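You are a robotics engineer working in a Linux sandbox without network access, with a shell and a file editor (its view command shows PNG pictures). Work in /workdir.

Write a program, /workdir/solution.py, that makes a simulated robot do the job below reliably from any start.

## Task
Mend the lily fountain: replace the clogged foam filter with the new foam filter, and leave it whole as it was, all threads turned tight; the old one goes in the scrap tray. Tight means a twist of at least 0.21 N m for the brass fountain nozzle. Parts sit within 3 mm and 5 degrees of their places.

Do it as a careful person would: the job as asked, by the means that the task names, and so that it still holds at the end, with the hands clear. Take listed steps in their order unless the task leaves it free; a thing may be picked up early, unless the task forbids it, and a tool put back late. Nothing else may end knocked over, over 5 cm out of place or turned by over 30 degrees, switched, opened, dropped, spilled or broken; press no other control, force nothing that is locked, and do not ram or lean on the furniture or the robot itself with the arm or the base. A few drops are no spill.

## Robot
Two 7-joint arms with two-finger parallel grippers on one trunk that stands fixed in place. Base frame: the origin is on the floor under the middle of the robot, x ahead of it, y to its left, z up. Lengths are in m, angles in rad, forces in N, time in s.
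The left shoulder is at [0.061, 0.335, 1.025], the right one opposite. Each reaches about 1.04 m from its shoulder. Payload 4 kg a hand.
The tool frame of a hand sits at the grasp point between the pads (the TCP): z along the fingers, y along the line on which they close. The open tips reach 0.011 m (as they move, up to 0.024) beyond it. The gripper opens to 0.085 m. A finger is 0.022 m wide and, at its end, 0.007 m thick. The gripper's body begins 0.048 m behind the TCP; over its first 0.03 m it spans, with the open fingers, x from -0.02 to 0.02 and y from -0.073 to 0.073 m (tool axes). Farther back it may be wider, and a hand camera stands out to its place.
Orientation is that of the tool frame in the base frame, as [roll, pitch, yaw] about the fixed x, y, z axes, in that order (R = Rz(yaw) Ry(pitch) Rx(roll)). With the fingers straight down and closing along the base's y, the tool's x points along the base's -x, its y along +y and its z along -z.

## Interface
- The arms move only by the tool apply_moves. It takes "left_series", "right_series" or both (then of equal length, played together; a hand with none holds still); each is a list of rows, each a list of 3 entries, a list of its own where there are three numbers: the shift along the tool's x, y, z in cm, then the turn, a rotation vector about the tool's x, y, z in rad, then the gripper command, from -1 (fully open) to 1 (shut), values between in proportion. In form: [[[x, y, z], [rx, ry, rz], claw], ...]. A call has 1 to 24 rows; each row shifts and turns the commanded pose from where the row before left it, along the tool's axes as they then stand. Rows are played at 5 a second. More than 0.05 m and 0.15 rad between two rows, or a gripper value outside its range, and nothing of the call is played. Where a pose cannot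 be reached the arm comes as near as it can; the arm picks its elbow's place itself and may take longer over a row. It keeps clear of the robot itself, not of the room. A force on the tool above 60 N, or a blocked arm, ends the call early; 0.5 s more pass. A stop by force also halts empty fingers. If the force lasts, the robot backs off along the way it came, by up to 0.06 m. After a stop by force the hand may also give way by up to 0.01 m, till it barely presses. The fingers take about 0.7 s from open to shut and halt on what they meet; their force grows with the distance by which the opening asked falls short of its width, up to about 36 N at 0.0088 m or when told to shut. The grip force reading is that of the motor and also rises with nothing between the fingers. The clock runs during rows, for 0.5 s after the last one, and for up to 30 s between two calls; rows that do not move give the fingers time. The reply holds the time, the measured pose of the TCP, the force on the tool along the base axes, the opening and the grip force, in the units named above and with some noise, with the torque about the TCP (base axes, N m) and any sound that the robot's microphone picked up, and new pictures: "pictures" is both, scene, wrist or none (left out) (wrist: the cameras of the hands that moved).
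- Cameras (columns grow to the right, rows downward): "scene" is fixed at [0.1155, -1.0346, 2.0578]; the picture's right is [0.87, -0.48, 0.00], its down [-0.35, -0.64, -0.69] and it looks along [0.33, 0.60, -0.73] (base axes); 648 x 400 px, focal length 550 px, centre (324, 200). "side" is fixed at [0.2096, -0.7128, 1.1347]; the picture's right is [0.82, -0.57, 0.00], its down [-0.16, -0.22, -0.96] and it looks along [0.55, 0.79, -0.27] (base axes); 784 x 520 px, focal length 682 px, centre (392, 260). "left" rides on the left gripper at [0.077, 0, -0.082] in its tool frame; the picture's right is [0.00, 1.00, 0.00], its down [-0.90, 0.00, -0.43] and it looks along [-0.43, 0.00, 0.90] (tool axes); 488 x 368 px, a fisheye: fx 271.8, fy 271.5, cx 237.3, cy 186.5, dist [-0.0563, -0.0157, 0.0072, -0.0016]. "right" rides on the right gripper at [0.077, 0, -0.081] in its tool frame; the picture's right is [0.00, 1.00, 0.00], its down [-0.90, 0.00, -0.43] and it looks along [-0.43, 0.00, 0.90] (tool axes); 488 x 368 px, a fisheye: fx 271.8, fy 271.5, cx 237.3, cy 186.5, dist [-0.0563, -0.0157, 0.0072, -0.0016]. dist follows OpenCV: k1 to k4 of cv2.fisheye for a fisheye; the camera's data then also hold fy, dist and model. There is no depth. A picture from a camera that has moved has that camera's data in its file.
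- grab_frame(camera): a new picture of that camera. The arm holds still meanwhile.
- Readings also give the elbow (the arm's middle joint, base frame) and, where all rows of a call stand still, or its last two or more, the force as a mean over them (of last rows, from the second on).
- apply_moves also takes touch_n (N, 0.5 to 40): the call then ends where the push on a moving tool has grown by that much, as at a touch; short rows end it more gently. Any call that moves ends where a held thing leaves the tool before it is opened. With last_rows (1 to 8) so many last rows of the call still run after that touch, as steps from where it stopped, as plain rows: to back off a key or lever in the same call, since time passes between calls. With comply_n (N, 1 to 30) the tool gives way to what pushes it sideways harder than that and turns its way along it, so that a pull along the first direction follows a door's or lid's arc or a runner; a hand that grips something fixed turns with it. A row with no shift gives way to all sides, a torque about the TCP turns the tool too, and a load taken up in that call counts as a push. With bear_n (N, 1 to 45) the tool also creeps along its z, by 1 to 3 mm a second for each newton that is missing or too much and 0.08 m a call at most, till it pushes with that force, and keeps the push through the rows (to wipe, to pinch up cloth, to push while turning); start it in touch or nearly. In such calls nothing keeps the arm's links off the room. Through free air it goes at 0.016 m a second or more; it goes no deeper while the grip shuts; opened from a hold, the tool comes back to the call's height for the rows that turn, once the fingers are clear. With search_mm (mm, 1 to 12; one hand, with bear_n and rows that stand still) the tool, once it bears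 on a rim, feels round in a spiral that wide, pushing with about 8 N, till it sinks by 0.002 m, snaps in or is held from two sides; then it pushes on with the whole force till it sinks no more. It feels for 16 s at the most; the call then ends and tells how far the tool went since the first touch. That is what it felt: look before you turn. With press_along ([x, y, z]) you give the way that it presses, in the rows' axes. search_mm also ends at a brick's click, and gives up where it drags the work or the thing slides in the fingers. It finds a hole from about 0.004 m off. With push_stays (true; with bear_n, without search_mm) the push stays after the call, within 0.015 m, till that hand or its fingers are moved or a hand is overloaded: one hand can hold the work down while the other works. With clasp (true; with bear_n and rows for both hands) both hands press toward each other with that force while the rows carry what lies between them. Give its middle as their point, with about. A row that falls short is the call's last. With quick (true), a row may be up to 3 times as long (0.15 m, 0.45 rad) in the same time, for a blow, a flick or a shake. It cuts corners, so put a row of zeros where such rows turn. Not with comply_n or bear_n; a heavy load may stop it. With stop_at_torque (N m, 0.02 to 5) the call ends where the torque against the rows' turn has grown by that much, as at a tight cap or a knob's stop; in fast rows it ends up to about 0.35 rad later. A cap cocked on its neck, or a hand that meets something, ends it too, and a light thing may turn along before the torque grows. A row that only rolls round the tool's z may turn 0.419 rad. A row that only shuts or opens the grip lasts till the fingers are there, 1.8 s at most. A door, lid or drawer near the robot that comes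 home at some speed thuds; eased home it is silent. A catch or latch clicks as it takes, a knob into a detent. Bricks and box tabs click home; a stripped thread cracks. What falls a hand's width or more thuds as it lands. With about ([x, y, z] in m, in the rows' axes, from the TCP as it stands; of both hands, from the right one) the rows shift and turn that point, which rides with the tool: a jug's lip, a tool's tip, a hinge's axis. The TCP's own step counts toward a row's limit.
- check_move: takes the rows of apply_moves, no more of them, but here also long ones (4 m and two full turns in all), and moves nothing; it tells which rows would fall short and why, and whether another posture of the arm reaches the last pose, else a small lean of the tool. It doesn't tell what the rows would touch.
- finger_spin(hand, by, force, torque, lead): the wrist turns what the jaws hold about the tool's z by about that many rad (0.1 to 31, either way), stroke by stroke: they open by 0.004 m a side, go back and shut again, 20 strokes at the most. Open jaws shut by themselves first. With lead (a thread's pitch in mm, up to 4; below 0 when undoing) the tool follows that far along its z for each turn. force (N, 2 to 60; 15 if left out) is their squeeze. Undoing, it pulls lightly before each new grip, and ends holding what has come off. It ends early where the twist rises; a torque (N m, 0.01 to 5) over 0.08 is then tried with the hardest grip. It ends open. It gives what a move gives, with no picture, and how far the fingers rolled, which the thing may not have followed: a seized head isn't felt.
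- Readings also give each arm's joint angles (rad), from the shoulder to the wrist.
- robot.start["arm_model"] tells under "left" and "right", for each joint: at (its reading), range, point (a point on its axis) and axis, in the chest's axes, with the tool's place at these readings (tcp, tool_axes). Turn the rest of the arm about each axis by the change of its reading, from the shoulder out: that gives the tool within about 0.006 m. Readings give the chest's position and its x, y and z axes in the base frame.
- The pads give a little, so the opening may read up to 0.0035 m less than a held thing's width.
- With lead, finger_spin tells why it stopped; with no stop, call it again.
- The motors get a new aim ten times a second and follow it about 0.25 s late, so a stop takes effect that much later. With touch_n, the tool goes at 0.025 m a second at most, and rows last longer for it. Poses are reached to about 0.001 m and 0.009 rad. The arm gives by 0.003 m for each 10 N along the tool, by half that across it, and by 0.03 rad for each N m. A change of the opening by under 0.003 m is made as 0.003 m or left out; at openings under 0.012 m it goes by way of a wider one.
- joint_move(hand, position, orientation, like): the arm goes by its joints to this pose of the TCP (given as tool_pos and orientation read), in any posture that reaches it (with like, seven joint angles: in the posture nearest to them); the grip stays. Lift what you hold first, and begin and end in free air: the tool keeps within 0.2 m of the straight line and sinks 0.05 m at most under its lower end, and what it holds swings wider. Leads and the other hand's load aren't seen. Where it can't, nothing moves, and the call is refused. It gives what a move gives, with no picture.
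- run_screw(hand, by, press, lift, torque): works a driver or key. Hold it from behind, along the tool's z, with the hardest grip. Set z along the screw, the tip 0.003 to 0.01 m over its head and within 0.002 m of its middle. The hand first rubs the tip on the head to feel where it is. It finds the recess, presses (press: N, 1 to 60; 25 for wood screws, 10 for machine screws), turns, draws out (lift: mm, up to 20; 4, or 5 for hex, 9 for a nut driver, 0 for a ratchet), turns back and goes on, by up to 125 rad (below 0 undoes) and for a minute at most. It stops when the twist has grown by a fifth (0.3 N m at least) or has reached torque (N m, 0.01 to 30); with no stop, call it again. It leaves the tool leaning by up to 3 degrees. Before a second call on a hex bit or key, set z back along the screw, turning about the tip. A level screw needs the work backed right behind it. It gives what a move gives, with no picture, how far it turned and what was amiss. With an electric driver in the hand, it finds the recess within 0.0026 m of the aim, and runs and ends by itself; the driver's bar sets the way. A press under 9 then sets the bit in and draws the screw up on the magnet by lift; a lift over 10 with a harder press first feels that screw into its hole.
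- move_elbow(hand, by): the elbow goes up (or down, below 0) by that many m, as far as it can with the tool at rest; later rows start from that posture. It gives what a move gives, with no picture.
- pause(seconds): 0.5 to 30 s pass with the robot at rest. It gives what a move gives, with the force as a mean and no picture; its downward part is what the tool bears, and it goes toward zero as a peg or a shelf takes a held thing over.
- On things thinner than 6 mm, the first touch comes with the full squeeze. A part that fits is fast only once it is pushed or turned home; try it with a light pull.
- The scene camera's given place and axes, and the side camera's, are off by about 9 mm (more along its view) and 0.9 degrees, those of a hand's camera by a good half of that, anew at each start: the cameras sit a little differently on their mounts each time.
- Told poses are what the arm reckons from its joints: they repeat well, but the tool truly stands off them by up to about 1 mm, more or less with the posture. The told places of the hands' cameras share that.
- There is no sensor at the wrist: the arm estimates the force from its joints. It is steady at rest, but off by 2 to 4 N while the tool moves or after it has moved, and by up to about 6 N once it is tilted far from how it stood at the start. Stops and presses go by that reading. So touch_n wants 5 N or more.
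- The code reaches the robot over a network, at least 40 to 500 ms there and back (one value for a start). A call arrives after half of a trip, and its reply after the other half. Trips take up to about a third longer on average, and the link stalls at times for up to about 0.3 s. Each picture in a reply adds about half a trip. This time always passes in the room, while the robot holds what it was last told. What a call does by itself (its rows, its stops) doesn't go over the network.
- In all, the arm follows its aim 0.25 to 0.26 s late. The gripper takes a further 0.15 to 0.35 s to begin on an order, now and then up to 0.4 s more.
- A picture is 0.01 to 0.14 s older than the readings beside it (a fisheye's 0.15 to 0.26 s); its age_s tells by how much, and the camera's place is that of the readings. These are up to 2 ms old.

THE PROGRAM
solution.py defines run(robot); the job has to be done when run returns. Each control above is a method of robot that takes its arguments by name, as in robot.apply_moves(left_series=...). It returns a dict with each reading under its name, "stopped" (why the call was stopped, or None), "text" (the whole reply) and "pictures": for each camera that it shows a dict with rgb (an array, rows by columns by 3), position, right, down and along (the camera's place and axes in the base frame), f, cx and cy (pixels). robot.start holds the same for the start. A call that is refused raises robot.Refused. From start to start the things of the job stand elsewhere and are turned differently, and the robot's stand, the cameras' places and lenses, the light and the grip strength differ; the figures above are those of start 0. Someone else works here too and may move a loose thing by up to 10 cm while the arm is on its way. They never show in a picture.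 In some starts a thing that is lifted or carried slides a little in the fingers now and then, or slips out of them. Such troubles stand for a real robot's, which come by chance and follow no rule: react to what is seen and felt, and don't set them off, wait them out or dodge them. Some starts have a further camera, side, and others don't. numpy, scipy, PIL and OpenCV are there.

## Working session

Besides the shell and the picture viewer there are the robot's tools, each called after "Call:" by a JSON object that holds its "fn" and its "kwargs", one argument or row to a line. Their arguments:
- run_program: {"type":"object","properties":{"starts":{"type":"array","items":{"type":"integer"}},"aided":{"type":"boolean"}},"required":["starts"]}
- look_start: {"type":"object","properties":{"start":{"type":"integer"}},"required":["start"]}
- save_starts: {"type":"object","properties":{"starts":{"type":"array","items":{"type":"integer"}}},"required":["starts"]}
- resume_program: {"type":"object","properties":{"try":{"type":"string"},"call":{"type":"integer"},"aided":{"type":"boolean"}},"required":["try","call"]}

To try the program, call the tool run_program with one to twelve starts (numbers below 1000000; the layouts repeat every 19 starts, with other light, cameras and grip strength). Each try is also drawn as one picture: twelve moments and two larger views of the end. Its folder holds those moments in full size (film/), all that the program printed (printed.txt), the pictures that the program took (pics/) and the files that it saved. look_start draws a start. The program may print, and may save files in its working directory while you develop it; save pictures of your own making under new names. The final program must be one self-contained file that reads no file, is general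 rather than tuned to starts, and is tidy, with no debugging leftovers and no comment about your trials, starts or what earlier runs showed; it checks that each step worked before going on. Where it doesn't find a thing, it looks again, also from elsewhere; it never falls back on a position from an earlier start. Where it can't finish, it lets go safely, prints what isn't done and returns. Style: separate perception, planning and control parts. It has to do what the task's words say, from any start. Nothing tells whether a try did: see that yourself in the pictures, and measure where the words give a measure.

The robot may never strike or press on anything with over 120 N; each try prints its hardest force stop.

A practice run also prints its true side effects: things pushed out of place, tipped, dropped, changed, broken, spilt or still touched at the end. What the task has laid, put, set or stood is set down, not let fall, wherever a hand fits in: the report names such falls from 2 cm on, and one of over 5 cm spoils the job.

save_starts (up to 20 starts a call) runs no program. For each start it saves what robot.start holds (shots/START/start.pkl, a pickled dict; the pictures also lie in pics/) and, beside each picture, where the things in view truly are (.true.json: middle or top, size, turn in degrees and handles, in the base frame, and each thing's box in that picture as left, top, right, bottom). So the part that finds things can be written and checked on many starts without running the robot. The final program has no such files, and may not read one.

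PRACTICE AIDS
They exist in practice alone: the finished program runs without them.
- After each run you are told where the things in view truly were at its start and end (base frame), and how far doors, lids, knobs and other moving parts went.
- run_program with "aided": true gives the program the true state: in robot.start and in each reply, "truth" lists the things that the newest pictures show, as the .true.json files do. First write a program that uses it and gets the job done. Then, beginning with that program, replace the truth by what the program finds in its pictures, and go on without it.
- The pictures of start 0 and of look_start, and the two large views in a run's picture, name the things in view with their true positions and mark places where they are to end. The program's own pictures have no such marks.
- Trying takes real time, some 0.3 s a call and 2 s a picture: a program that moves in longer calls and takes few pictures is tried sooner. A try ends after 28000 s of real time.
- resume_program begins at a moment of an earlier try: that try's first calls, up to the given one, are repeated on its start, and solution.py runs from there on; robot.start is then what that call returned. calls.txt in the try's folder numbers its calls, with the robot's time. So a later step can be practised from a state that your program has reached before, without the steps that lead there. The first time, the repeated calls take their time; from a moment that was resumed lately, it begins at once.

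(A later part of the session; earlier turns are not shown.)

Call:
{"fn": "run_program", "kwargs": {
  "starts": [369,370,371,372,373,374,375,376,377,378,379,380]
}}

```text
start 369: the program ran to its end; ended at 607 s after 392 calls; force stops 0; side effects: none; picture: runs/035_start369/film.png
truly, at the start (base frame, m): fountain basin middle [0.535, 0.113, 0.826], turned -80.0 degrees; new foam filter middle [0.592, 0.412, 0.752], turned -14.0 degrees; pump cover middle [0.535, 0.113, 0.785], turned -80.0 degrees; large lily dish middle [0.535, 0.113, 0.836], turned -80.0 degrees; small lily dish middle [0.535, 0.113, 0.879], turned -80.0 degrees; brass fountain nozzle middle [0.535, 0.113, 0.916], turned -80.0 degrees; scrap top [0.502, -0.114, 0.744], turned -80.0 degrees; scrap tray middle [0.502, -0.114, 0.751], turned -80.0 degrees
truly, at the end (base frame, m): fountain basin middle [0.535, 0.113, 0.826], turned -80.0 degrees; new foam filter middle [0.534, 0.113, 0.768], turned -46.0 degrees; pump cover middle [0.535, 0.114, 0.785], turned -80.0 degrees; large lily dish middle [0.535, 0.114, 0.836], turned -79.0 degrees; small lily dish middle [0.535, 0.113, 0.879], turned -79.0 degrees; brass fountain nozzle middle [0.535, 0.113, 0.916], turned -30.0 degrees; clogged foam filter middle [0.498, -0.116, 0.756], turned -98.0 degrees; scrap top [0.502, -0.114, 0.744], turned -80.0 degrees; scrap tray middle [0.502, -0.114, 0.751], turned -80.0 degrees
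The fountain is mended and the clogged filter is in the scrap tray.

start 370: the program ran to its end; ended at 700 s after 414 calls; force stops 0; side effects: none; picture: runs/035_start370/film.png
truly, at the start (base frame, m): fountain basin middle [0.692, 0.1, 0.826], turned -71.0 degrees; new foam filter middle [0.583, 0.311, 0.752], turned 49.0 degrees; pump cover middle [0.692, 0.1, 0.785], turned -71.0 degrees; large lily dish middle [0.692, 0.1, 0.836], turned -71.0 degrees; small lily dish middle [0.692, 0.1, 0.879], turned -71.0 degrees; brass fountain nozzle middle [0.692, 0.1, 0.916], turned -71.0 degrees; scrap top [0.723, -0.137, 0.744], turned -87.0 degrees
truly, at the end (base frame, m): fountain basin middle [0.692, 0.101, 0.826], turned -71.0 degrees; new foam filter middle [0.692, 0.101, 0.768], turned 28.0 degrees; pump cover middle [0.692, 0.101, 0.785], turned -70.0 degrees; large lily dish middle [0.692, 0.1, 0.836], turned -71.0 degrees; small lily dish middle [0.692, 0.1, 0.879], turned -71.0 degrees; brass fountain nozzle middle [0.692, 0.101, 0.916], turned -45.0 degrees; clogged foam filter middle [0.721, -0.137, 0.756], turned -85.0 degrees; scrap top [0.723, -0.137, 0.744], turned -87.0 degrees
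The large dish has slipped out of the fingers.
Trying again: the large dish doesn't go onto the pipe.
The fountain is mended and the clogged filter is in the scrap tray.

start 371: the program ran to its end; ended at 758 s after 425 calls; force stops 0; side effects: none; picture: runs/035_start371/film.png
truly, at the start (base frame, m): fountain basin middle [0.655, 0.17, 0.826], turned -102.0 degrees; new foam filter middle [0.664, 0.345, 0.752], turned 112.0 degrees; pump cover middle [0.655, 0.17, 0.785], turned -102.0 degrees; large lily dish middle [0.655, 0.17, 0.836], turned -102.0 degrees; small lily dish middle [0.655, 0.17, 0.879], turned -102.0 degrees; brass fountain nozzle middle [0.655, 0.17, 0.916], turned -102.0 degrees; scrap top [0.545, -0.106, 0.744], turned -103.0 degrees; scrap tray middle [0.545, -0.106, 0.751], turned -103.0 degrees
truly, at the end (base frame, m): fountain basin middle [0.655, 0.171, 0.826], turned -102.0 degrees; new foam filter middle [0.654, 0.171, 0.768], turned 113.0 degrees; pump cover middle [0.655, 0.17, 0.785], turned -101.0 degrees; large lily dish middle [0.655, 0.17, 0.836], turned -101.0 degrees; small lily dish middle [0.654, 0.171, 0.879], turned -102.0 degrees; brass fountain nozzle middle [0.655, 0.171, 0.916], turned 139.0 degrees; clogged foam filter middle [0.545, -0.105, 0.756], turned -128.0 degrees; scrap top [0.545, -0.106, 0.744], turned -103.0 degrees; scrap tray middle [0.545, -0.106, 0.751], turned -103.0 degrees
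The fountain is mended and the clogged filter is in the scrap tray.

start 372: the program ran to its end; ended at 702 s after 361 calls; force stops 0; side effects: none; picture: runs/035_start372/film.png
truly, at the start (base frame, m): fountain basin middle [0.582, 0.135, 0.826], turned -38.0 degrees; new foam filter middle [0.618, 0.365, 0.752], turned 109.0 degrees; pump cover middle [0.582, 0.135, 0.785], turned -38.0 degrees; large lily dish middle [0.582, 0.135, 0.836], turned -38.0 degrees; small lily dish middle [0.582, 0.135, 0.879], turned -38.0 degrees; brass fountain nozzle middle [0.582, 0.135, 0.916], turned -38.0 degrees; scrap top [0.652, -0.116, 0.744], turned -104.0 degrees; scrap tray middle [0.652, -0.116, 0.751], turned -104.0 degrees
truly, at the end (base frame, m): fountain basin middle [0.582, 0.135, 0.826], turned -38.0 degrees; new foam filter middle [0.581, 0.134, 0.768], turned 79.0 degrees; pump cover middle [0.582, 0.134, 0.785], turned -36.0 degrees; large lily dish middle [0.582, 0.135, 0.836], turned -37.0 degrees; small lily dish middle [0.582, 0.135, 0.879], turned -37.0 degrees; brass fountain nozzle middle [0.582, 0.135, 0.916], turned 88.0 degrees; clogged foam filter middle [0.65, -0.115, 0.756], turned -54.0 degrees; scrap top [0.652, -0.116, 0.744], turned -104.0 degrees
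The fountain is mended and the clogged filter is in the scrap tray.

start 373: the program ran to its end; ended at 821 s after 538 calls; force stops 0; side effects: none; picture: runs/035_start373/film.png
truly, at the start (base frame, m): fountain basin middle [0.58, 0.153, 0.826], turned -104.0 degrees; new foam filter middle [0.473, 0.38, 0.752], turned 167.0 degrees; pump cover middle [0.58, 0.153, 0.785], turned -104.0 degrees; large lily dish middle [0.58, 0.153, 0.836], turned -104.0 degrees; small lily dish middle [0.58, 0.153, 0.879], turned -104.0 degrees; brass fountain nozzle middle [0.58, 0.153, 0.916], turned -104.0 degrees; scrap top [0.561, -0.118, 0.744], turned -94.0 degrees; scrap tray middle [0.561, -0.118, 0.751], turned -94.0 degrees; lily fountain leaflet middle [0.843, 0.215, 0.873], turned -83.0 degrees
truly, at the end (base frame, m): fountain basin middle [0.58, 0.153, 0.826], turned -104.0 degrees; new foam filter middle [0.579, 0.153, 0.768], turned 111.0 degrees; pump cover middle [0.58, 0.153, 0.785], turned -104.0 degrees; large lily dish middle [0.58, 0.153, 0.836], turned -103.0 degrees; small lily dish middle [0.58, 0.153, 0.879], turned -104.0 degrees; brass fountain nozzle middle [0.58, 0.153, 0.916], turned 158.0 degrees; clogged foam filter middle [0.56, -0.119, 0.756], turned -127.0 degrees; scrap top [0.561, -0.118, 0.744], turned -94.0 degrees; scrap tray middle [0.561, -0.118, 0.751], turned -94.0 degrees
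The nozzle has slipped out of the fingers.
The nozzle has slipped out of the fingers.
The fountain is mended and the clogged filter is in the scrap tray.

start 374: the program ran to its end; ended at 714 s after 392 calls; force stops 0; side effects: none; picture: runs/035_start374/film.png
truly, at the start (base frame, m): fountain basin middle [0.599, 0.169, 0.826], turned -83.0 degrees; new foam filter middle [0.557, 0.448, 0.752], turned -46.0 degrees; pump cover middle [0.599, 0.169, 0.785], turned -83.0 degrees; large lily dish middle [0.599, 0.169, 0.836], turned -83.0 degrees; small lily dish middle [0.599, 0.169, 0.879], turned -83.0 degrees; brass fountain nozzle middle [0.599, 0.169, 0.916], turned -83.0 degrees; scrap top [0.61, -0.077, 0.744], turned -74.0 degrees; scrap tray middle [0.61, -0.077, 0.751], turned -74.0 degrees
truly, at the end (base frame, m): fountain basin middle [0.598, 0.169, 0.826], turned -83.0 degrees; new foam filter middle [0.598, 0.17, 0.768], turned -74.0 degrees; pump cover middle [0.598, 0.169, 0.785], turned -83.0 degrees; large lily dish middle [0.598, 0.169, 0.836], turned -81.0 degrees; small lily dish middle [0.598, 0.169, 0.879], turned -82.0 degrees; brass fountain nozzle middle [0.598, 0.169, 0.916], turned 35.0 degrees; clogged foam filter middle [0.609, -0.075, 0.756], turned -103.0 degrees; scrap top [0.61, -0.077, 0.744], turned -74.0 degrees; scrap tray middle [0.61, -0.077, 0.751], turned -74.0 degrees
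The fountain is mended and the clogged filter is in the scrap tray.

start 375: the program ran to its end; ended at 659 s after 399 calls; force stops 0; side effects: none; picture: runs/035_start375/film.png
truly, at the start (base frame, m): fountain basin middle [0.58, 0.044, 0.826], turned -109.0 degrees; new foam filter middle [0.654, 0.249, 0.752], turned -17.0 degrees; pump cover middle [0.58, 0.044, 0.785], turned -109.0 degrees; large lily dish middle [0.58, 0.044, 0.836], turned -109.0 degrees; small lily dish middle [0.58, 0.044, 0.879], turned -109.0 degrees; brass fountain nozzle middle [0.58, 0.044, 0.916], turned -109.0 degrees; scrap top [0.581, -0.184, 0.744], turned -88.0 degrees; scrap tray middle [0.581, -0.184, 0.751], turned -88.0 degrees
truly, at the end (base frame, m): fountain basin middle [0.579, 0.044, 0.826], turned -109.0 degrees; new foam filter middle [0.578, 0.044, 0.768], turned -39.0 degrees; pump cover middle [0.579, 0.044, 0.785], turned -109.0 degrees; large lily dish middle [0.579, 0.045, 0.836], turned -110.0 degrees; small lily dish middle [0.58, 0.044, 0.879], turned -110.0 degrees; brass fountain nozzle middle [0.579, 0.044, 0.916], turned 66.0 degrees; clogged foam filter middle [0.581, -0.189, 0.756], turned -124.0 degrees; scrap top [0.581, -0.184, 0.744], turned -88.0 degrees
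The fountain is mended and the clogged filter is in the scrap tray.

start 376: the program ran to its end; ended at 875 s after 520 calls; force stops 0; side effects: none; picture: runs/035_start376/film.png
truly, at the start (base frame, m): fountain basin middle [0.571, 0.135, 0.826], turned -116.0 degrees; new foam filter middle [0.659, 0.346, 0.752], turned -113.0 degrees; pump cover middle [0.571, 0.135, 0.785], turned -116.0 degrees; large lily dish middle [0.571, 0.135, 0.836], turned -116.0 degrees; small lily dish middle [0.571, 0.135, 0.879], turned -116.0 degrees; brass fountain nozzle middle [0.571, 0.135, 0.916], turned -116.0 degrees; scrap top [0.491, -0.091, 0.744], turned -93.0 degrees; scrap tray middle [0.491, -0.091, 0.751], turned -93.0 degrees
truly, at the end (base frame, m): fountain basin middle [0.571, 0.135, 0.826], turned -116.0 degrees; new foam filter middle [0.57, 0.135, 0.768], turned -131.0 degrees; pump cover middle [0.57, 0.134, 0.785], turned -116.0 degrees; large lily dish middle [0.571, 0.135, 0.836], turned -116.0 degrees; small lily dish middle [0.571, 0.135, 0.879], turned -116.0 degrees; brass fountain nozzle middle [0.571, 0.135, 0.916], turned -11.0 degrees; clogged foam filter middle [0.49, -0.092, 0.756], turned -139.0 degrees; scrap top [0.491, -0.091, 0.744], turned -93.0 degrees; scrap tray middle [0.491, -0.091, 0.751], turned -93.0 degrees
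The large dish has slipped out of the fingers.
The large dish has slipped out of the fingers.
Trying again: the new filter doesn't sit right.
The small dish has slipped out of the fingers.
The fountain is mended and the clogged filter is in the scrap tray.

start 377: the program ran to its end; ended at 654 s after 411 calls; force stops 0; side effects: none; picture: runs/035_start377/film.png
truly, at the start (base frame, m): fountain basin middle [0.499, 0.042, 0.826], turned -81.0 degrees; new foam filter middle [0.445, 0.299, 0.752], turned 89.0 degrees; pump cover middle [0.499, 0.042, 0.785], turned -81.0 degrees; large lily dish middle [0.499, 0.042, 0.836], turned -81.0 degrees; small lily dish middle [0.499, 0.042, 0.879], turned -81.0 degrees; brass fountain nozzle middle [0.499, 0.042, 0.916], turned -81.0 degrees; scrap top [0.532, -0.21, 0.744], turned -119.0 degrees; scrap tray middle [0.532, -0.21, 0.751], turned -119.0 degrees
truly, at the end (base frame, m): fountain basin middle [0.499, 0.042, 0.826], turned -81.0 degrees; new foam filter middle [0.498, 0.041, 0.768], turned 35.0 degrees; pump cover middle [0.499, 0.041, 0.785], turned -81.0 degrees; large lily dish middle [0.499, 0.041, 0.836], turned -82.0 degrees; small lily dish middle [0.5, 0.042, 0.879], turned -83.0 degrees; brass fountain nozzle middle [0.499, 0.042, 0.916], turned -38.0 degrees; clogged foam filter middle [0.53, -0.21, 0.756], turned -97.0 degrees; scrap top [0.532, -0.21, 0.744], turned -119.0 degrees; lily fountain leaflet middle [0.75, 0.031, 0.873], turned -89.0 degrees
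The fountain is mended and the clogged filter is in the scrap tray.

start 378: the program ran to its end; ended at 625 s after 366 calls; force stops 0; side effects: none; picture: runs/035_start378/film.png
truly, at the start (base frame, m): fountain basin middle [0.576, 0.163, 0.826], turned -97.0 degrees; new foam filter middle [0.442, 0.367, 0.752], turned 77.0 degrees; pump cover middle [0.576, 0.163, 0.785], turned -97.0 degrees; large lily dish middle [0.576, 0.163, 0.836], turned -97.0 degrees; small lily dish middle [0.576, 0.163, 0.879], turned -97.0 degrees; brass fountain nozzle middle [0.576, 0.163, 0.916], turned -97.0 degrees; scrap top [0.516, -0.084, 0.744], turned -117.0 degrees; scrap tray middle [0.516, -0.084, 0.751], turned -117.0 degrees
truly, at the end (base frame, m): fountain basin middle [0.575, 0.163, 0.826], turned -97.0 degrees; new foam filter middle [0.575, 0.164, 0.768], turned 23.0 degrees; pump cover middle [0.575, 0.163, 0.785], turned -97.0 degrees; large lily dish middle [0.575, 0.163, 0.836], turned -98.0 degrees; small lily dish middle [0.576, 0.163, 0.879], turned -98.0 degrees; brass fountain nozzle middle [0.575, 0.163, 0.916], turned 9.0 degrees; clogged foam filter middle [0.513, -0.082, 0.756], turned -122.0 degrees; scrap top [0.516, -0.084, 0.744], turned -117.0 degrees; scrap tray middle [0.516, -0.084, 0.751], turned -117.0 degrees
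The fountain is mended and the clogged filter is in the scrap tray.

start 379: the program ran to its end; ended at 761 s after 418 calls; force stops 0; side effects: none; picture: runs/035_start379/film.png
truly, at the start (base frame, m): fountain basin middle [0.56, 0.197, 0.826], turned -52.0 degrees; new foam filter middle [0.609, 0.439, 0.752], turned -14.0 degrees; pump cover middle [0.56, 0.197, 0.785], turned -52.0 degrees; large lily dish middle [0.56, 0.197, 0.836], turned -52.0 degrees; small lily dish middle [0.56, 0.197, 0.879], turned -52.0 degrees; brass fountain nozzle middle [0.56, 0.197, 0.916], turned -52.0 degrees; scrap top [0.455, -0.061, 0.744], turned -63.0 degrees; scrap tray middle [0.455, -0.061, 0.751], turned -63.0 degrees
truly, at the end (base frame, m): fountain basin middle [0.559, 0.198, 0.826], turned -52.0 degrees; new foam filter middle [0.559, 0.198, 0.768], turned -36.0 degrees; pump cover middle [0.559, 0.198, 0.785], turned -53.0 degrees; large lily dish middle [0.56, 0.197, 0.836], turned -52.0 degrees; small lily dish middle [0.559, 0.198, 0.879], turned -52.0 degrees; brass fountain nozzle middle [0.559, 0.198, 0.916], turned 15.0 degrees; clogged foam filter middle [0.456, -0.058, 0.756], turned -81.0 degrees; scrap top [0.455, -0.061, 0.744], turned -63.0 degrees; scrap tray middle [0.455, -0.061, 0.751], turned -63.0 degrees
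The fountain is mended and the clogged filter is in the scrap tray.

start 380: the program ran to its end; ended at 688 s after 399 calls; force stops 0; side effects: none; picture: runs/035_start380/film.png
truly, at the start (base frame, m): fountain basin middle [0.623, -0.028, 0.826], turned -83.0 degrees; new foam filter middle [0.694, 0.311, 0.752], turned -90.0 degrees; pump cover middle [0.623, -0.028, 0.785], turned -83.0 degrees; large lily dish middle [0.623, -0.028, 0.836], turned -83.0 degrees; small lily dish middle [0.623, -0.028, 0.879], turned -83.0 degrees; brass fountain nozzle middle [0.623, -0.028, 0.916], turned -83.0 degrees; scrap top [0.722, -0.259, 0.744], turned -58.0 degrees; scrap tray middle [0.722, -0.259, 0.751], turned -58.0 degrees
truly, at the end (base frame, m): fountain basin middle [0.623, -0.028, 0.826], turned -83.0 degrees; new foam filter middle [0.623, -0.028, 0.768], turned -112.0 degrees; pump cover middle [0.623, -0.028, 0.785], turned -85.0 degrees; large lily dish middle [0.624, -0.028, 0.836], turned -83.0 degrees; small lily dish middle [0.623, -0.028, 0.879], turned -82.0 degrees; brass fountain nozzle middle [0.623, -0.028, 0.916], turned -69.0 degrees; clogged foam filter middle [0.72, -0.26, 0.756], turned -92.0 degrees; scrap top [0.722, -0.259, 0.744], turned -58.0 degrees
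The fountain is mended and the clogged filter is in the scrap tray.
```

View /workdir/runs/035_start376/film.png

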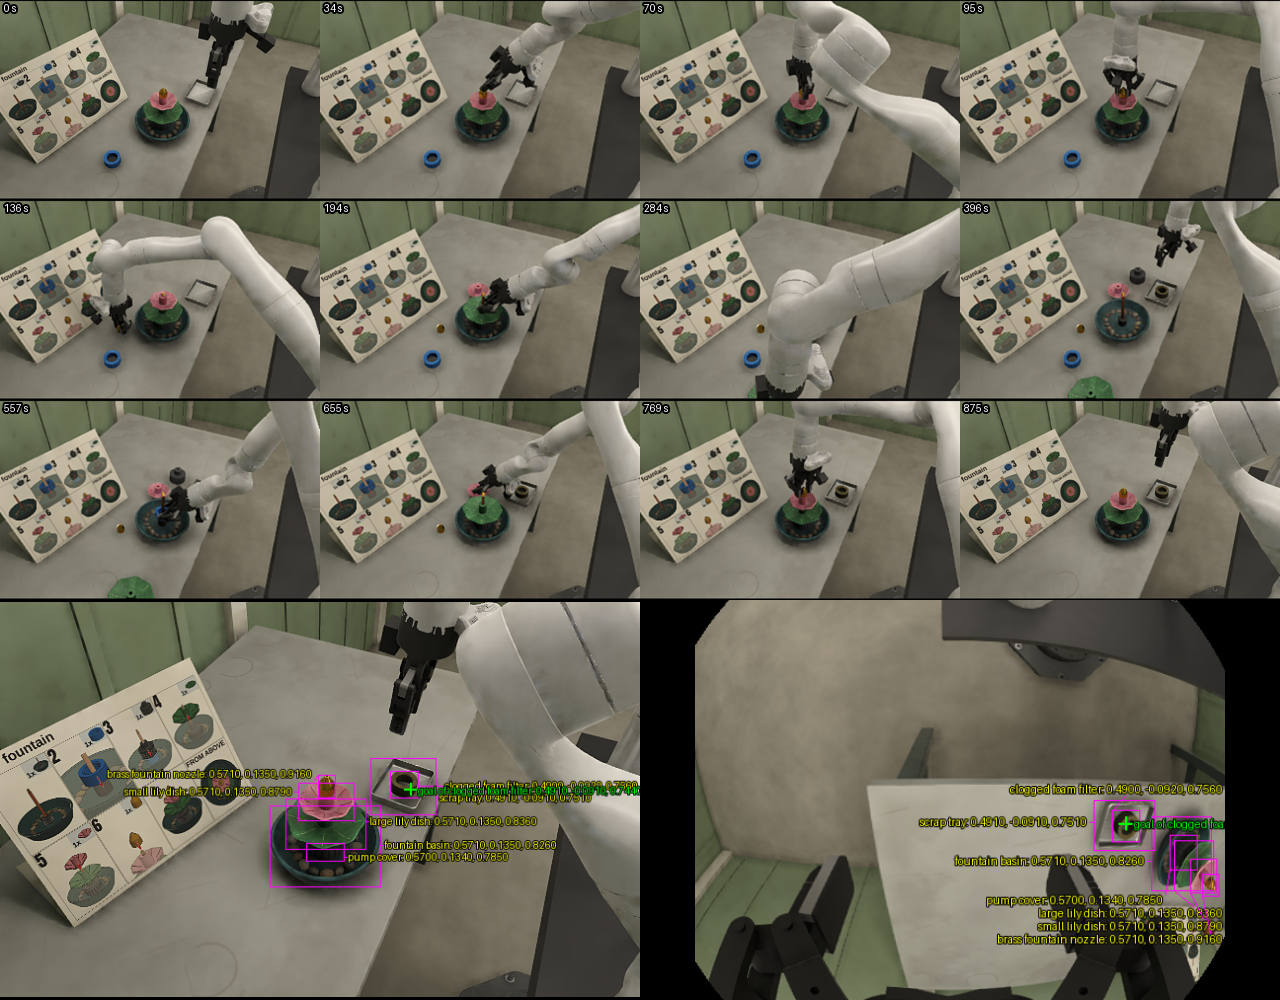

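```bash
cd /workdir; cp solution.py good_final.py; cmp solution.py cand_035.py && echo same; ls runs/035_start376; for s in 369 370 371 372 373 374 375 376 377 378 379 380; do echo "== $s"; grep -i "finger_spin" runs/035_start$s/calls.txt | tail -2 | cut -c1-220; done
```

```text
same
calls.txt
film
film.png
pics
printed.txt
solution.py
== 369
336 502.7 s finger_spin
382 589.8 s finger_spin
== 370
404 680.1 s finger_spin
== 371
415 738.2 s finger_spin
== 372
351 680.3 s finger_spin
== 373
508 759.3 s finger_spin
528 803.0 s finger_spin
== 374
349 635.9 s finger_spin
382 695.2 s finger_spin
== 375
357 586.8 s finger_spin
389 641.9 s finger_spin
== 376
510 856.5 s finger_spin
== 377
368 579.4 s finger_spin
401 636.2 s finger_spin
== 378
356 606.8 s finger_spin
== 379
386 696.8 s finger_spin
408 740.8 s finger_spin
== 380
370 630.6 s finger_spin
389 668.5 s finger_spin
```

View /workdir/runs/035_start373/film.png

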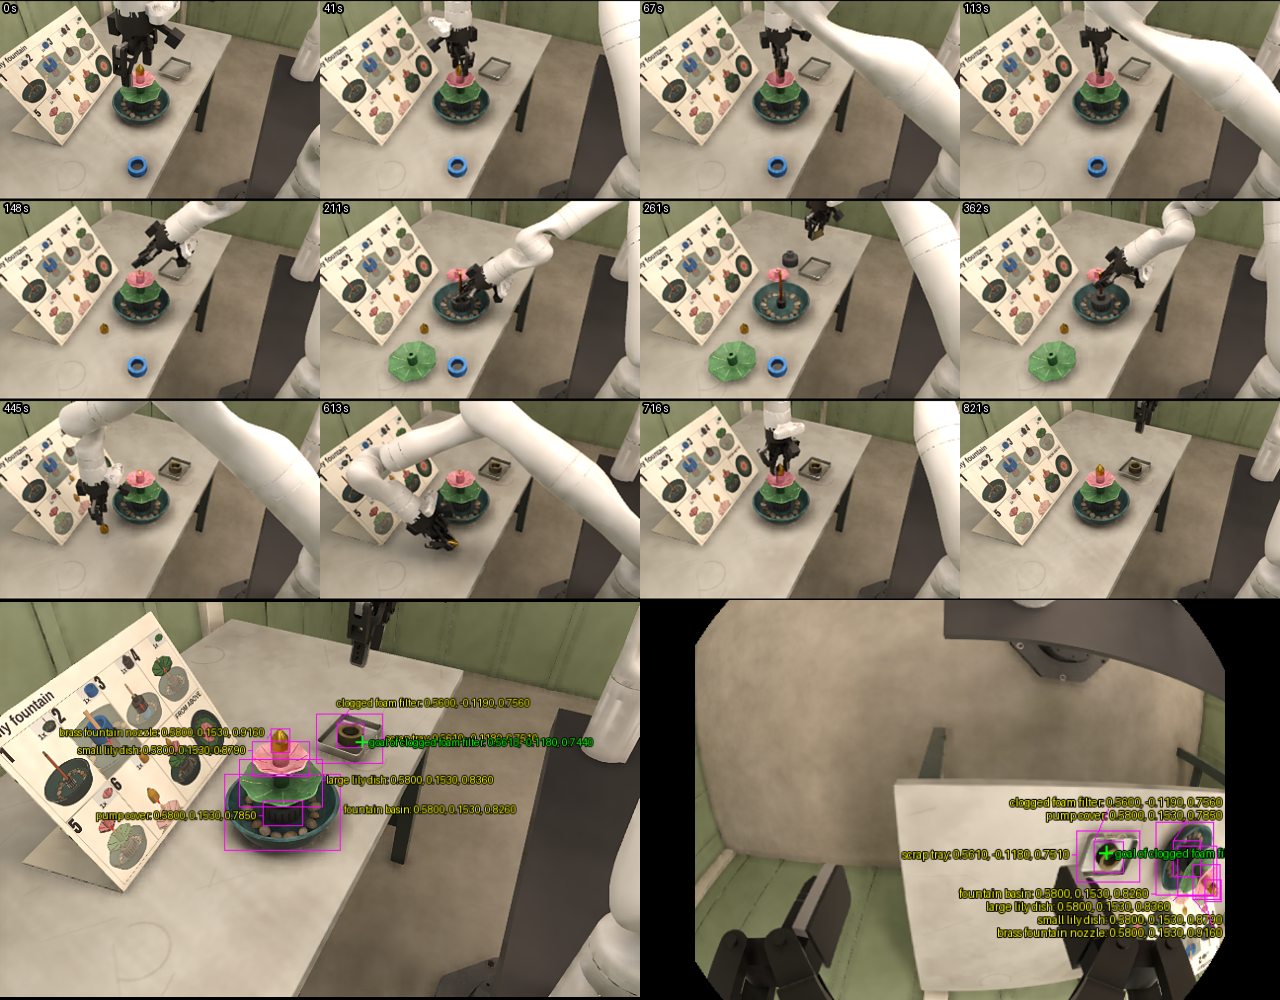

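View /workdir/runs/035_start370/film.png

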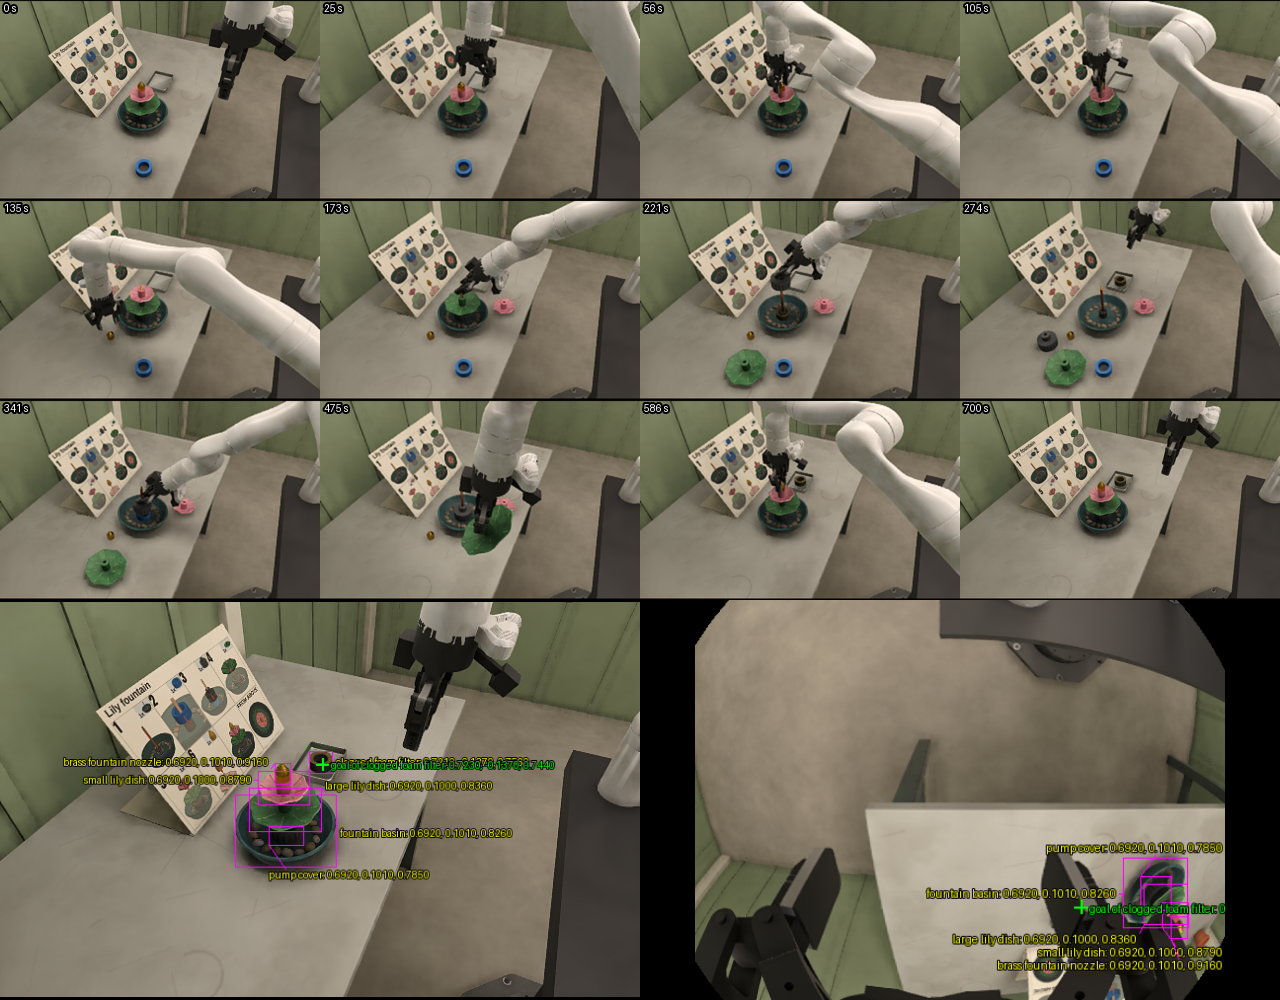

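```bash
cd /workdir; cat src/05_job.py | head -330
```

```text
class Mender(Worker):
    """The job itself: one step at a time, chosen from how things stand."""

    def __init__(self, robot):
        super().__init__(robot)
        self.whole_views = []    # of the fountain before it is taken apart
        self.tight = False
        self.in_doubt = False    # whether a step has failed since the table was last looked over

    @property
    def azimuth(self):
        return outward(self.site.foot) + USUAL_SWING

    def survey(self):
        """Finds the fountain, the free table, the tray and the new filter, and calibrates the camera."""
        for shift in ((0, 0, 0), (0.06, 0.05, -0.03), (0, -0.05, 0.05)):
            views = self.overview(np.array(shift))
            foot = find_fountain(views)
            if foot is None:
                continue
            poses = {part: fit_lobes(views, part.shape, Pose(foot + part.seat * UP), 0.005)[0] for part in FOUND[2:]}
            foot, poses, _ = self.calibrate(views, foot, poses)
            close = []
            for back, height, swing, tilt in ((0.09, 0.27, 0.3, 0.3), (0.07, 0.25, 1.7, 0.15), (0.02, 0.25, 0.45, 0.6)):
                self.arm.follow([Hand(foot - back * heading(outward(foot)) + height * UP, outward(foot) + swing, tilt)])
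                close.append(self.look())
            foot, poses, support = self.calibrate(views + close, foot, poses)
            bare = bare_table(views, foot)
            if support > 0.5 and bare.any():
                break
        else:
            raise Failure("the fountain and its table aren't to be seen")
        homes = {part: Pose(part.seat * UP, poses[part].R if part in poses else np.eye(3)) for part in (NEW, *FOUND)}
        self.site = site = Site(foot, homes, bare, find_tray(views, tray_places(bare, foot)))
        self.whole_views = views + close
        if site.tray is not None:
            site.explain(site.tray.p, TRAY_RADIUS)
        found = [pose for pose, support in find_part(views, NEW, site.table, site.credit()) if support > 0.5]
        site.record(NEW, found[0] if found else None)

    # The nozzle's thread

    def reach_over_pipe(self, part):
        """Brings the open hand over the top part and makes sure that the fountain is where it was."""
        self.arm.grip(part.opening)
        lowest = SMALL if part is NOZZLE else part
        for _ in range(4):
            self.travel(pipe_grip(self.site, lowest).moved(HOVER))
            view = self.look()
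            if self.fountain_stayed(view):
                return view
        raise Failure("the fountain doesn't stay in its place")

    def on_nozzle(self, rise=0.0, azimuth=None):
        return gripping(NOZZLE, self.site.seat(NOZZLE).moved(rise * UP), self.arm.hand.azimuth if azimuth is None else azimuth)

    def surround_nozzle(self):
        """Sets the open fingers round the nozzle. Returns the view from above."""
        view = self.reach_over_pipe(NOZZLE)
        self.arm.creep(self.on_nozzle(0.002, self.azimuth))
        return view

    def centre_on_nozzle(self):
        """Views from all sides, with the fingers round the nozzle, tell exactly where its axis is."""
        site, arm = self.site, self.arm
        views = [self.surround_nozzle()]
        for reading in (-1.8, 0.4, WOUND):
            arm.wind(reading)
            views.append(self.look())
        views, self.whole_views = self.whole_views + views, []
        foot, poses, support = self.calibrate(views, site.foot, {part: site.home(part) for part in FOUND[2:]})
        if support < 0.5:
            raise Failure("the fountain doesn't look as it should")
        site.foot = foot
        arm.settle(self.on_nozzle())

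    def nozzle_rise(self):
        """Looks at the nozzle between the open fingers from two sides, which winds the wrist back, and centres on it.

        Returns how far it is above its seat, or None if it isn't there.
        """
        site, views = self.site, []
        for reading in (0.4, -WOUND):
            self.arm.wind(reading)
            views.append(self.look())
        seat = site.seat(NOZZLE)
        pose, support = fit(views, NOZZLE.shape, seat, (0.002, 0.002, 0.005), spans=(20, 10, 5, 3))
        if support < 0.3:
            return None
        site.foot = site.foot + flat(pose.p - seat.p)
        return pose.p[2] - seat.p[2]

    def unscrew(self):
        """Turns the nozzle back stroke by stroke till a light pull lifts it, and takes it off the pipe."""
        site, arm = self.site, self.arm
        self.centre_on_nozzle()
        self.tight = False
        for stroke in range(10):
            self.close_on(NOZZLE, site.seat(NOZZLE).moved((arm.pose.p[2] - self.on_nozzle().p[2]) * UP))
            if stroke == 0:
                self.note_home(NOZZLE)
            arm.wind(-WOUND, lead=THREAD_PITCH)
            low = arm.pose.p[2]
            if arm.lift(low + 0.006, 7, 0.002) and arm.lift(self.clear_height(), 12):
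                site.stack.pop()
                return
            arm.shift((low - arm.pose.p[2]) * UP)
            self.let_go()
            arm.wind(WOUND)
            arm.settle(self.on_nozzle(min(0.001 * (stroke + 1), 0.004)))
        self.leave_nozzle()
        raise Failure("the nozzle doesn't come off")

    def screw_tight(self):
        """Turns the nozzle down its thread till the twist rises, and proves that it is home and tight."""
        arm = self.arm
        if not arm.is_at(self.on_nozzle(), 0.012, 0.2):
            self.surround_nozzle()
        arm.creep(self.on_nozzle(0.004))
        for _ in range(12):
            arm.grip(NOZZLE.width + 0.01)
            rise = self.nozzle_rise()
            if rise is None:
                break
            arm.settle(self.on_nozzle(min(max(rise, 0.0), 0.005)))
            arm.grip(0.0)
            if arm.wind(WOUND, lead=THREAD_PITCH, stop_at_torque=0.25) and self.holds_twist():
                rise = self.nozzle_rise()
                self.tight = rise is not None and rise < 0.0015
                break
        self.leave_nozzle()
        if rise is None:
            self.site.lose(NOZZLE)
        elif not self.tight:
            self.unscrew()
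            raise Failure("the nozzle doesn't screw home")

    def holds_twist(self):
        """Turns on slowly with the hardest grip, and has the wrist try the twist. Ends with open fingers."""
        arm = self.arm
        arm.grip(NOZZLE.width + 0.01)
        arm.wind(0.0)
        arm.settle(self.on_nozzle())
        arm.grip(0.0)
        arm.roll(0.4, step=0.05)
        stopped = arm.spin(by=1.5, force=20, torque=0.27, lead=THREAD_PITCH * 1000)
        arm.grip(NOZZLE.opening)
        return TWISTED in stopped

    def leave_nozzle(self):
        arm = self.arm
        arm.grip(NOZZLE.opening)
        arm.roll(arm.hand.azimuth - self.azimuth)
        arm.follow([gripping(SMALL, self.site.seat(SMALL), self.azimuth).moved(HOVER)], step=0.012)

    # The parts that slide on the pipe

    def note_home(self, part):
        """Remembers where a part just gripped is seen to sit, as the aim for putting it back."""
        site = self.site
        pose = self.check_load().tool @ self.held
        if norm(pose.p - site.seat(part).p) < 0.003 and pose.lean < 0.06:
            site.homes[part] = Pose(pose.p - site.foot, site.homes[part].R)

    def check_seated(self, part):
        """Makes sure from over the pipe that this part is the top one and sits on its seat. Returns its pose."""
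        view, seat = self.reach_over_pipe(part), self.site.seat(part)
        pose, support = fit_lobes([view], part.shape, seat, (0, 0.001, 0.01), 0, rot(self.arm.hand.azimuth * UP), (24, 12, 6, 3))
        if support < 0.25 or abs(pose.p[2] - seat.p[2]) > 0.003:
            self.site.lose(part)
            raise Failure(f"the {part.name} doesn't sit right")
        return pose

    def slide_off(self, part):
        site = self.site
        self.check_seated(part)
        self.arm.settle(pipe_grip(site, part))
        site.stack.pop()
        self.close_on(part, site.seat(part))
        if not part.soft:    # the basin's wall hides a filter from the camera
            self.note_home(part)
        self.lift_off_pipe()
        self.check_load()

    def over_pipe(self):
        """The hand that holds its part just over the pipe's tip, turned as the part was before."""
        aim = self.site.home(self.part).moved((PIPE_TOP + 0.005 - self.part.seat) * UP)
        tilt = upright_tilt(self.held)
        if abs(tilt - self.part.tilt) < 0.05:
            tilt = self.part.tilt
        hand = Hand(np.zeros(3), self.azimuth, tilt)
        hand = replace(hand, azimuth=hand.azimuth + self.site.turn_home(self.part, hand.pose @ self.held))
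        return hand.moved(aim.p - (hand.pose @ self.held).p)

    def line_up(self):
        """Holds the part over the pipe's tip. Returns False if it has slid too far in the fingers to go on."""
        for _ in range(5):
            self.travel(self.over_pipe())
            view = self.check_load()
            if not fit_for_pipe(self.part, self.held):
                return False
            if self.fountain_stayed(self.look_past_load(view)):
                self.arm.settle(self.over_pipe())
                return True
        raise Failure("the fountain doesn't stay in its place")

    def slide_on(self):
        """Threads the held part onto the pipe, lowers it to its seat and lets go."""
        arm, part = self.arm, self.part
        top = self.over_pipe().p[2]
        seated = top - (PIPE_TOP + 0.005 - part.seat)
        if part.soft:
            self.push_filter_home(seated)
        else:
            slack = 0.0065 if part is NOZZLE else 0.003
            for force in (6, 8, 8, 8):
                arm.lower(seated - 0.003, force, 0.005)
                if arm.pose.p[2] < seated + slack:
                    break
                arm.feel_for_hole()
            if arm.pose.p[2] > seated + slack:
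                arm.shift((top - arm.pose.p[2]) * UP)
                raise Failure(f"the {part.name} doesn't go onto the pipe")
        self.let_go()
        self.site.stack.append(part)

    def push_filter_home(self, height):
        """The core widens the squeezed foam, which can feel like a slip; the picture afterwards tells."""
        for force in (6, 10, 14):
            try:
                self.arm.lower(height - 0.002, force, 0.005)
            except Lost:
                if self.arm.pose.p[2] > height + CORE_TOP:
                    raise
            if self.arm.pose.p[2] < height + 0.001:
                break

    def square_up(self, part, pose):
        """Turns the top part back if it has spun on the pipe; raised a little, so that it drags nothing along."""
        site, arm = self.site, self.arm
        for _ in range(2):
            turn = site.turn_home(part, pose)
            if abs(turn) < 0.045:
                return
            hand, raised = pipe_grip(site, part), site.seat(part).moved(0.002 * UP)
            arm.settle(hand)
            arm.grip(part.squeeze)
            arm.follow([gripping(part, raised, hand.azimuth + turn * share) for share in np.linspace(0, 1, 5)])
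            arm.shift(-0.002 * UP)
            arm.grip(part.width + 0.009)
            arm.shift(HOVER)
            pose = self.check_seated(part)

    def put_on(self):
        part = self.part
        if not self.line_up():
            return
        self.slide_on()
        if part is not NOZZLE:
            self.arm.shift(HOVER)
            self.square_up(part, self.check_seated(part))

    # The old filter

    def scrap(self):
        """Sets the held filter in the tray; on the table instead, for a steeper grip, if the hand doesn't get in."""
        site = self.site
        self.locate_tray()
        self.check_load()
        tilt, relief = resting_tilt(OLD, self.held), site.relief(0.0)
        hands = (placing(OLD, self.held, site.tray.p + TRAY_FLOOR * UP, azimuth, tilt) for azimuth in swings(site.tray.p))
        hand = next((hand for hand in hands if workable(hand, relief, hand_points(OLD.width))), None)
        if hand is None:
            self.park()
        else:
            self.set_down(hand)
            self.locate_tray()

    # Choosing what to do next

    def take_off_top(self):
        part = self.site.stack[-1]
        self.unscrew() if part is NOZZLE else self.slide_off(part)

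    def fetch(self, part):
        hand = rescue_grip(self.site, part)[1] if part is OLD else working_grip(self.site, part)
        if hand is not None:
            self.pick_up(part, hand)
        elif not self.rescue(part):
            raise Failure(f"the {part.name} can't be reached")

    def recover(self, astray):
        """Looks for the parts that are lost and stands up those that lie askew. What can't be got at may be under the top part."""
        site = self.site
        if any(self.search(part) if site.loose[part] is None else self.rescue(part) for part in astray):
            return
        trouble = f"the {astray[0].name} can't be {'found' if site.loose[astray[0]] is None else 'reached'}"
        if site.stack and any(site.from_pipe(part) < BASIN.radius + 0.03 for part in astray):
            self.take_off_top()
        for part in astray:
            site.lose(part)    # to be seen anew
        if not self.part:
            raise Failure(trouble)

    def wanted(self):
        """The part that has to be moved next, once those that have to come off are off. None when all is done."""
        stack = self.site.stack
        if not self.site.in_tray(OLD):
            return OLD
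        return MENDED[len(stack)] if len(stack) < len(MENDED) else None

    def step(self):
        """Does the next thing that is due. Returns False when nothing is."""
        site = self.site
        astray = [part for part in WAYS if part in site.loose and not site.stands(part) and not (part is OLD and site.in_tray(part))]
        in_order = tuple(site.stack) == MENDED[:len(site.stack)]
        if self.in_doubt:
            self.in_doubt = False
            self.take_stock()
        elif self.part is OLD:
            self.scrap()
        elif self.part:
            due = in_order and not astray and self.part is self.wanted()
            self.put_on() if due and fit_for_pipe(self.part, self.held) else self.park()
        elif astray:
            self.recover(astray)
        elif not in_order:
            self.take_off_top()
        elif self.wanted():
```

```bash
cd /workdir; sed -n 330,420p src/05_job.py; grep -n -i -E "truth|open\(|pickle|imwrite|\.save|debug|trial|start [0-9]|runs/|TODO" solution.py; grep -n "^import\|^from" solution.py; grep -n "print(" solution.py
```

```text
        elif self.wanted():
            self.fetch(self.wanted())
        elif not self.tight:
            self.screw_tight()
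        else:
            return False
        return True

    def book_loss(self):
        part, self.part, self.held = self.part, None, None
        if part:
            print(f"The {part.name} has slipped out of the fingers.")
            self.site.lose(part)
            self.site.last[part] = self.arm.pose.p
        self.arm.grip((part or NOZZLE).opening)

    def mend(self):
        self.arm.move_other_aside()
        if not np.allclose(self.arm.joints, READY_JOINTS, atol=1.5):
            self.arm.unwind()
        self.survey()
        failures = 0
        for _ in range(90):
            try:
                if not self.step():
                    return
            except Lost:
                self.book_loss()
            except Failure as failure:
                failures += 1
                if failures > 5:
                    raise
                print(f"Trying again: {failure}.")
                self.in_doubt = True
        raise Failure("the job takes too many steps")

    def undone(self):
        """What is left of the job, in words."""
        if not self.site:
            return ["the filter isn't changed"]
        left = [] if self.site.in_tray(OLD) else ["the clogged filter isn't in the scrap tray"]
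        left += [f"the {part.name} isn't on the fountain" for part in MENDED if part not in self.site.stack]
        return left if self.tight else [*left, "the nozzle isn't screwed tight"]

    def withdraw(self):
        """Sets down whatever is still held and takes the hand out of the way."""
        if self.part:
            self.park()
        if self.site:
            self.travel(READY)


def run(robot):
    mender = Mender(robot)
    for task, name in ((mender.mend, "The work"), (mender.withdraw, "Withdrawing the hand")):
        try:
            task()
        except (Failure, Lost, robot.Refused) as trouble:
            print(f"{name} had to stop: {trouble}.")
    left = mender.undone()
    print(f"Not done: {'; '.join(left)}." if left else "The fountain is mended and the clogged filter is in the scrap tray.")
6:import copy
7:import itertools
8:import math
9:from contextlib import suppress
10:from dataclasses import dataclass, field, replace
11:from functools import cached_property, lru_cache
13:import cv2
14:import numpy as np
15:from scipy import ndimage
16:from scipy.spatial.transform import Rotation
17:from scipy.stats import siegelslopes
701:def footprint(points):
713:            layers += [cv2.fillConvexPoly(np.zeros(CELLS), footprint(points), points[:, 2].max() - table)
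807:            rim = footprint(self.tray.apply(np.array([(x / 2, y / 2, 0) for x in (-1, 1) for y in (-1, 1)]) * TRAY))
1842:            print(f"The {part.name} has slipped out of the fingers.")
1863:                print(f"Trying again: {failure}.")
1889:            print(f"{name} had to stop: {trouble}.")
1891:    print(f"Not done: {'; '.join(left)}." if left else "The fountain is mended and the clogged filter is in the scrap tray.")
```

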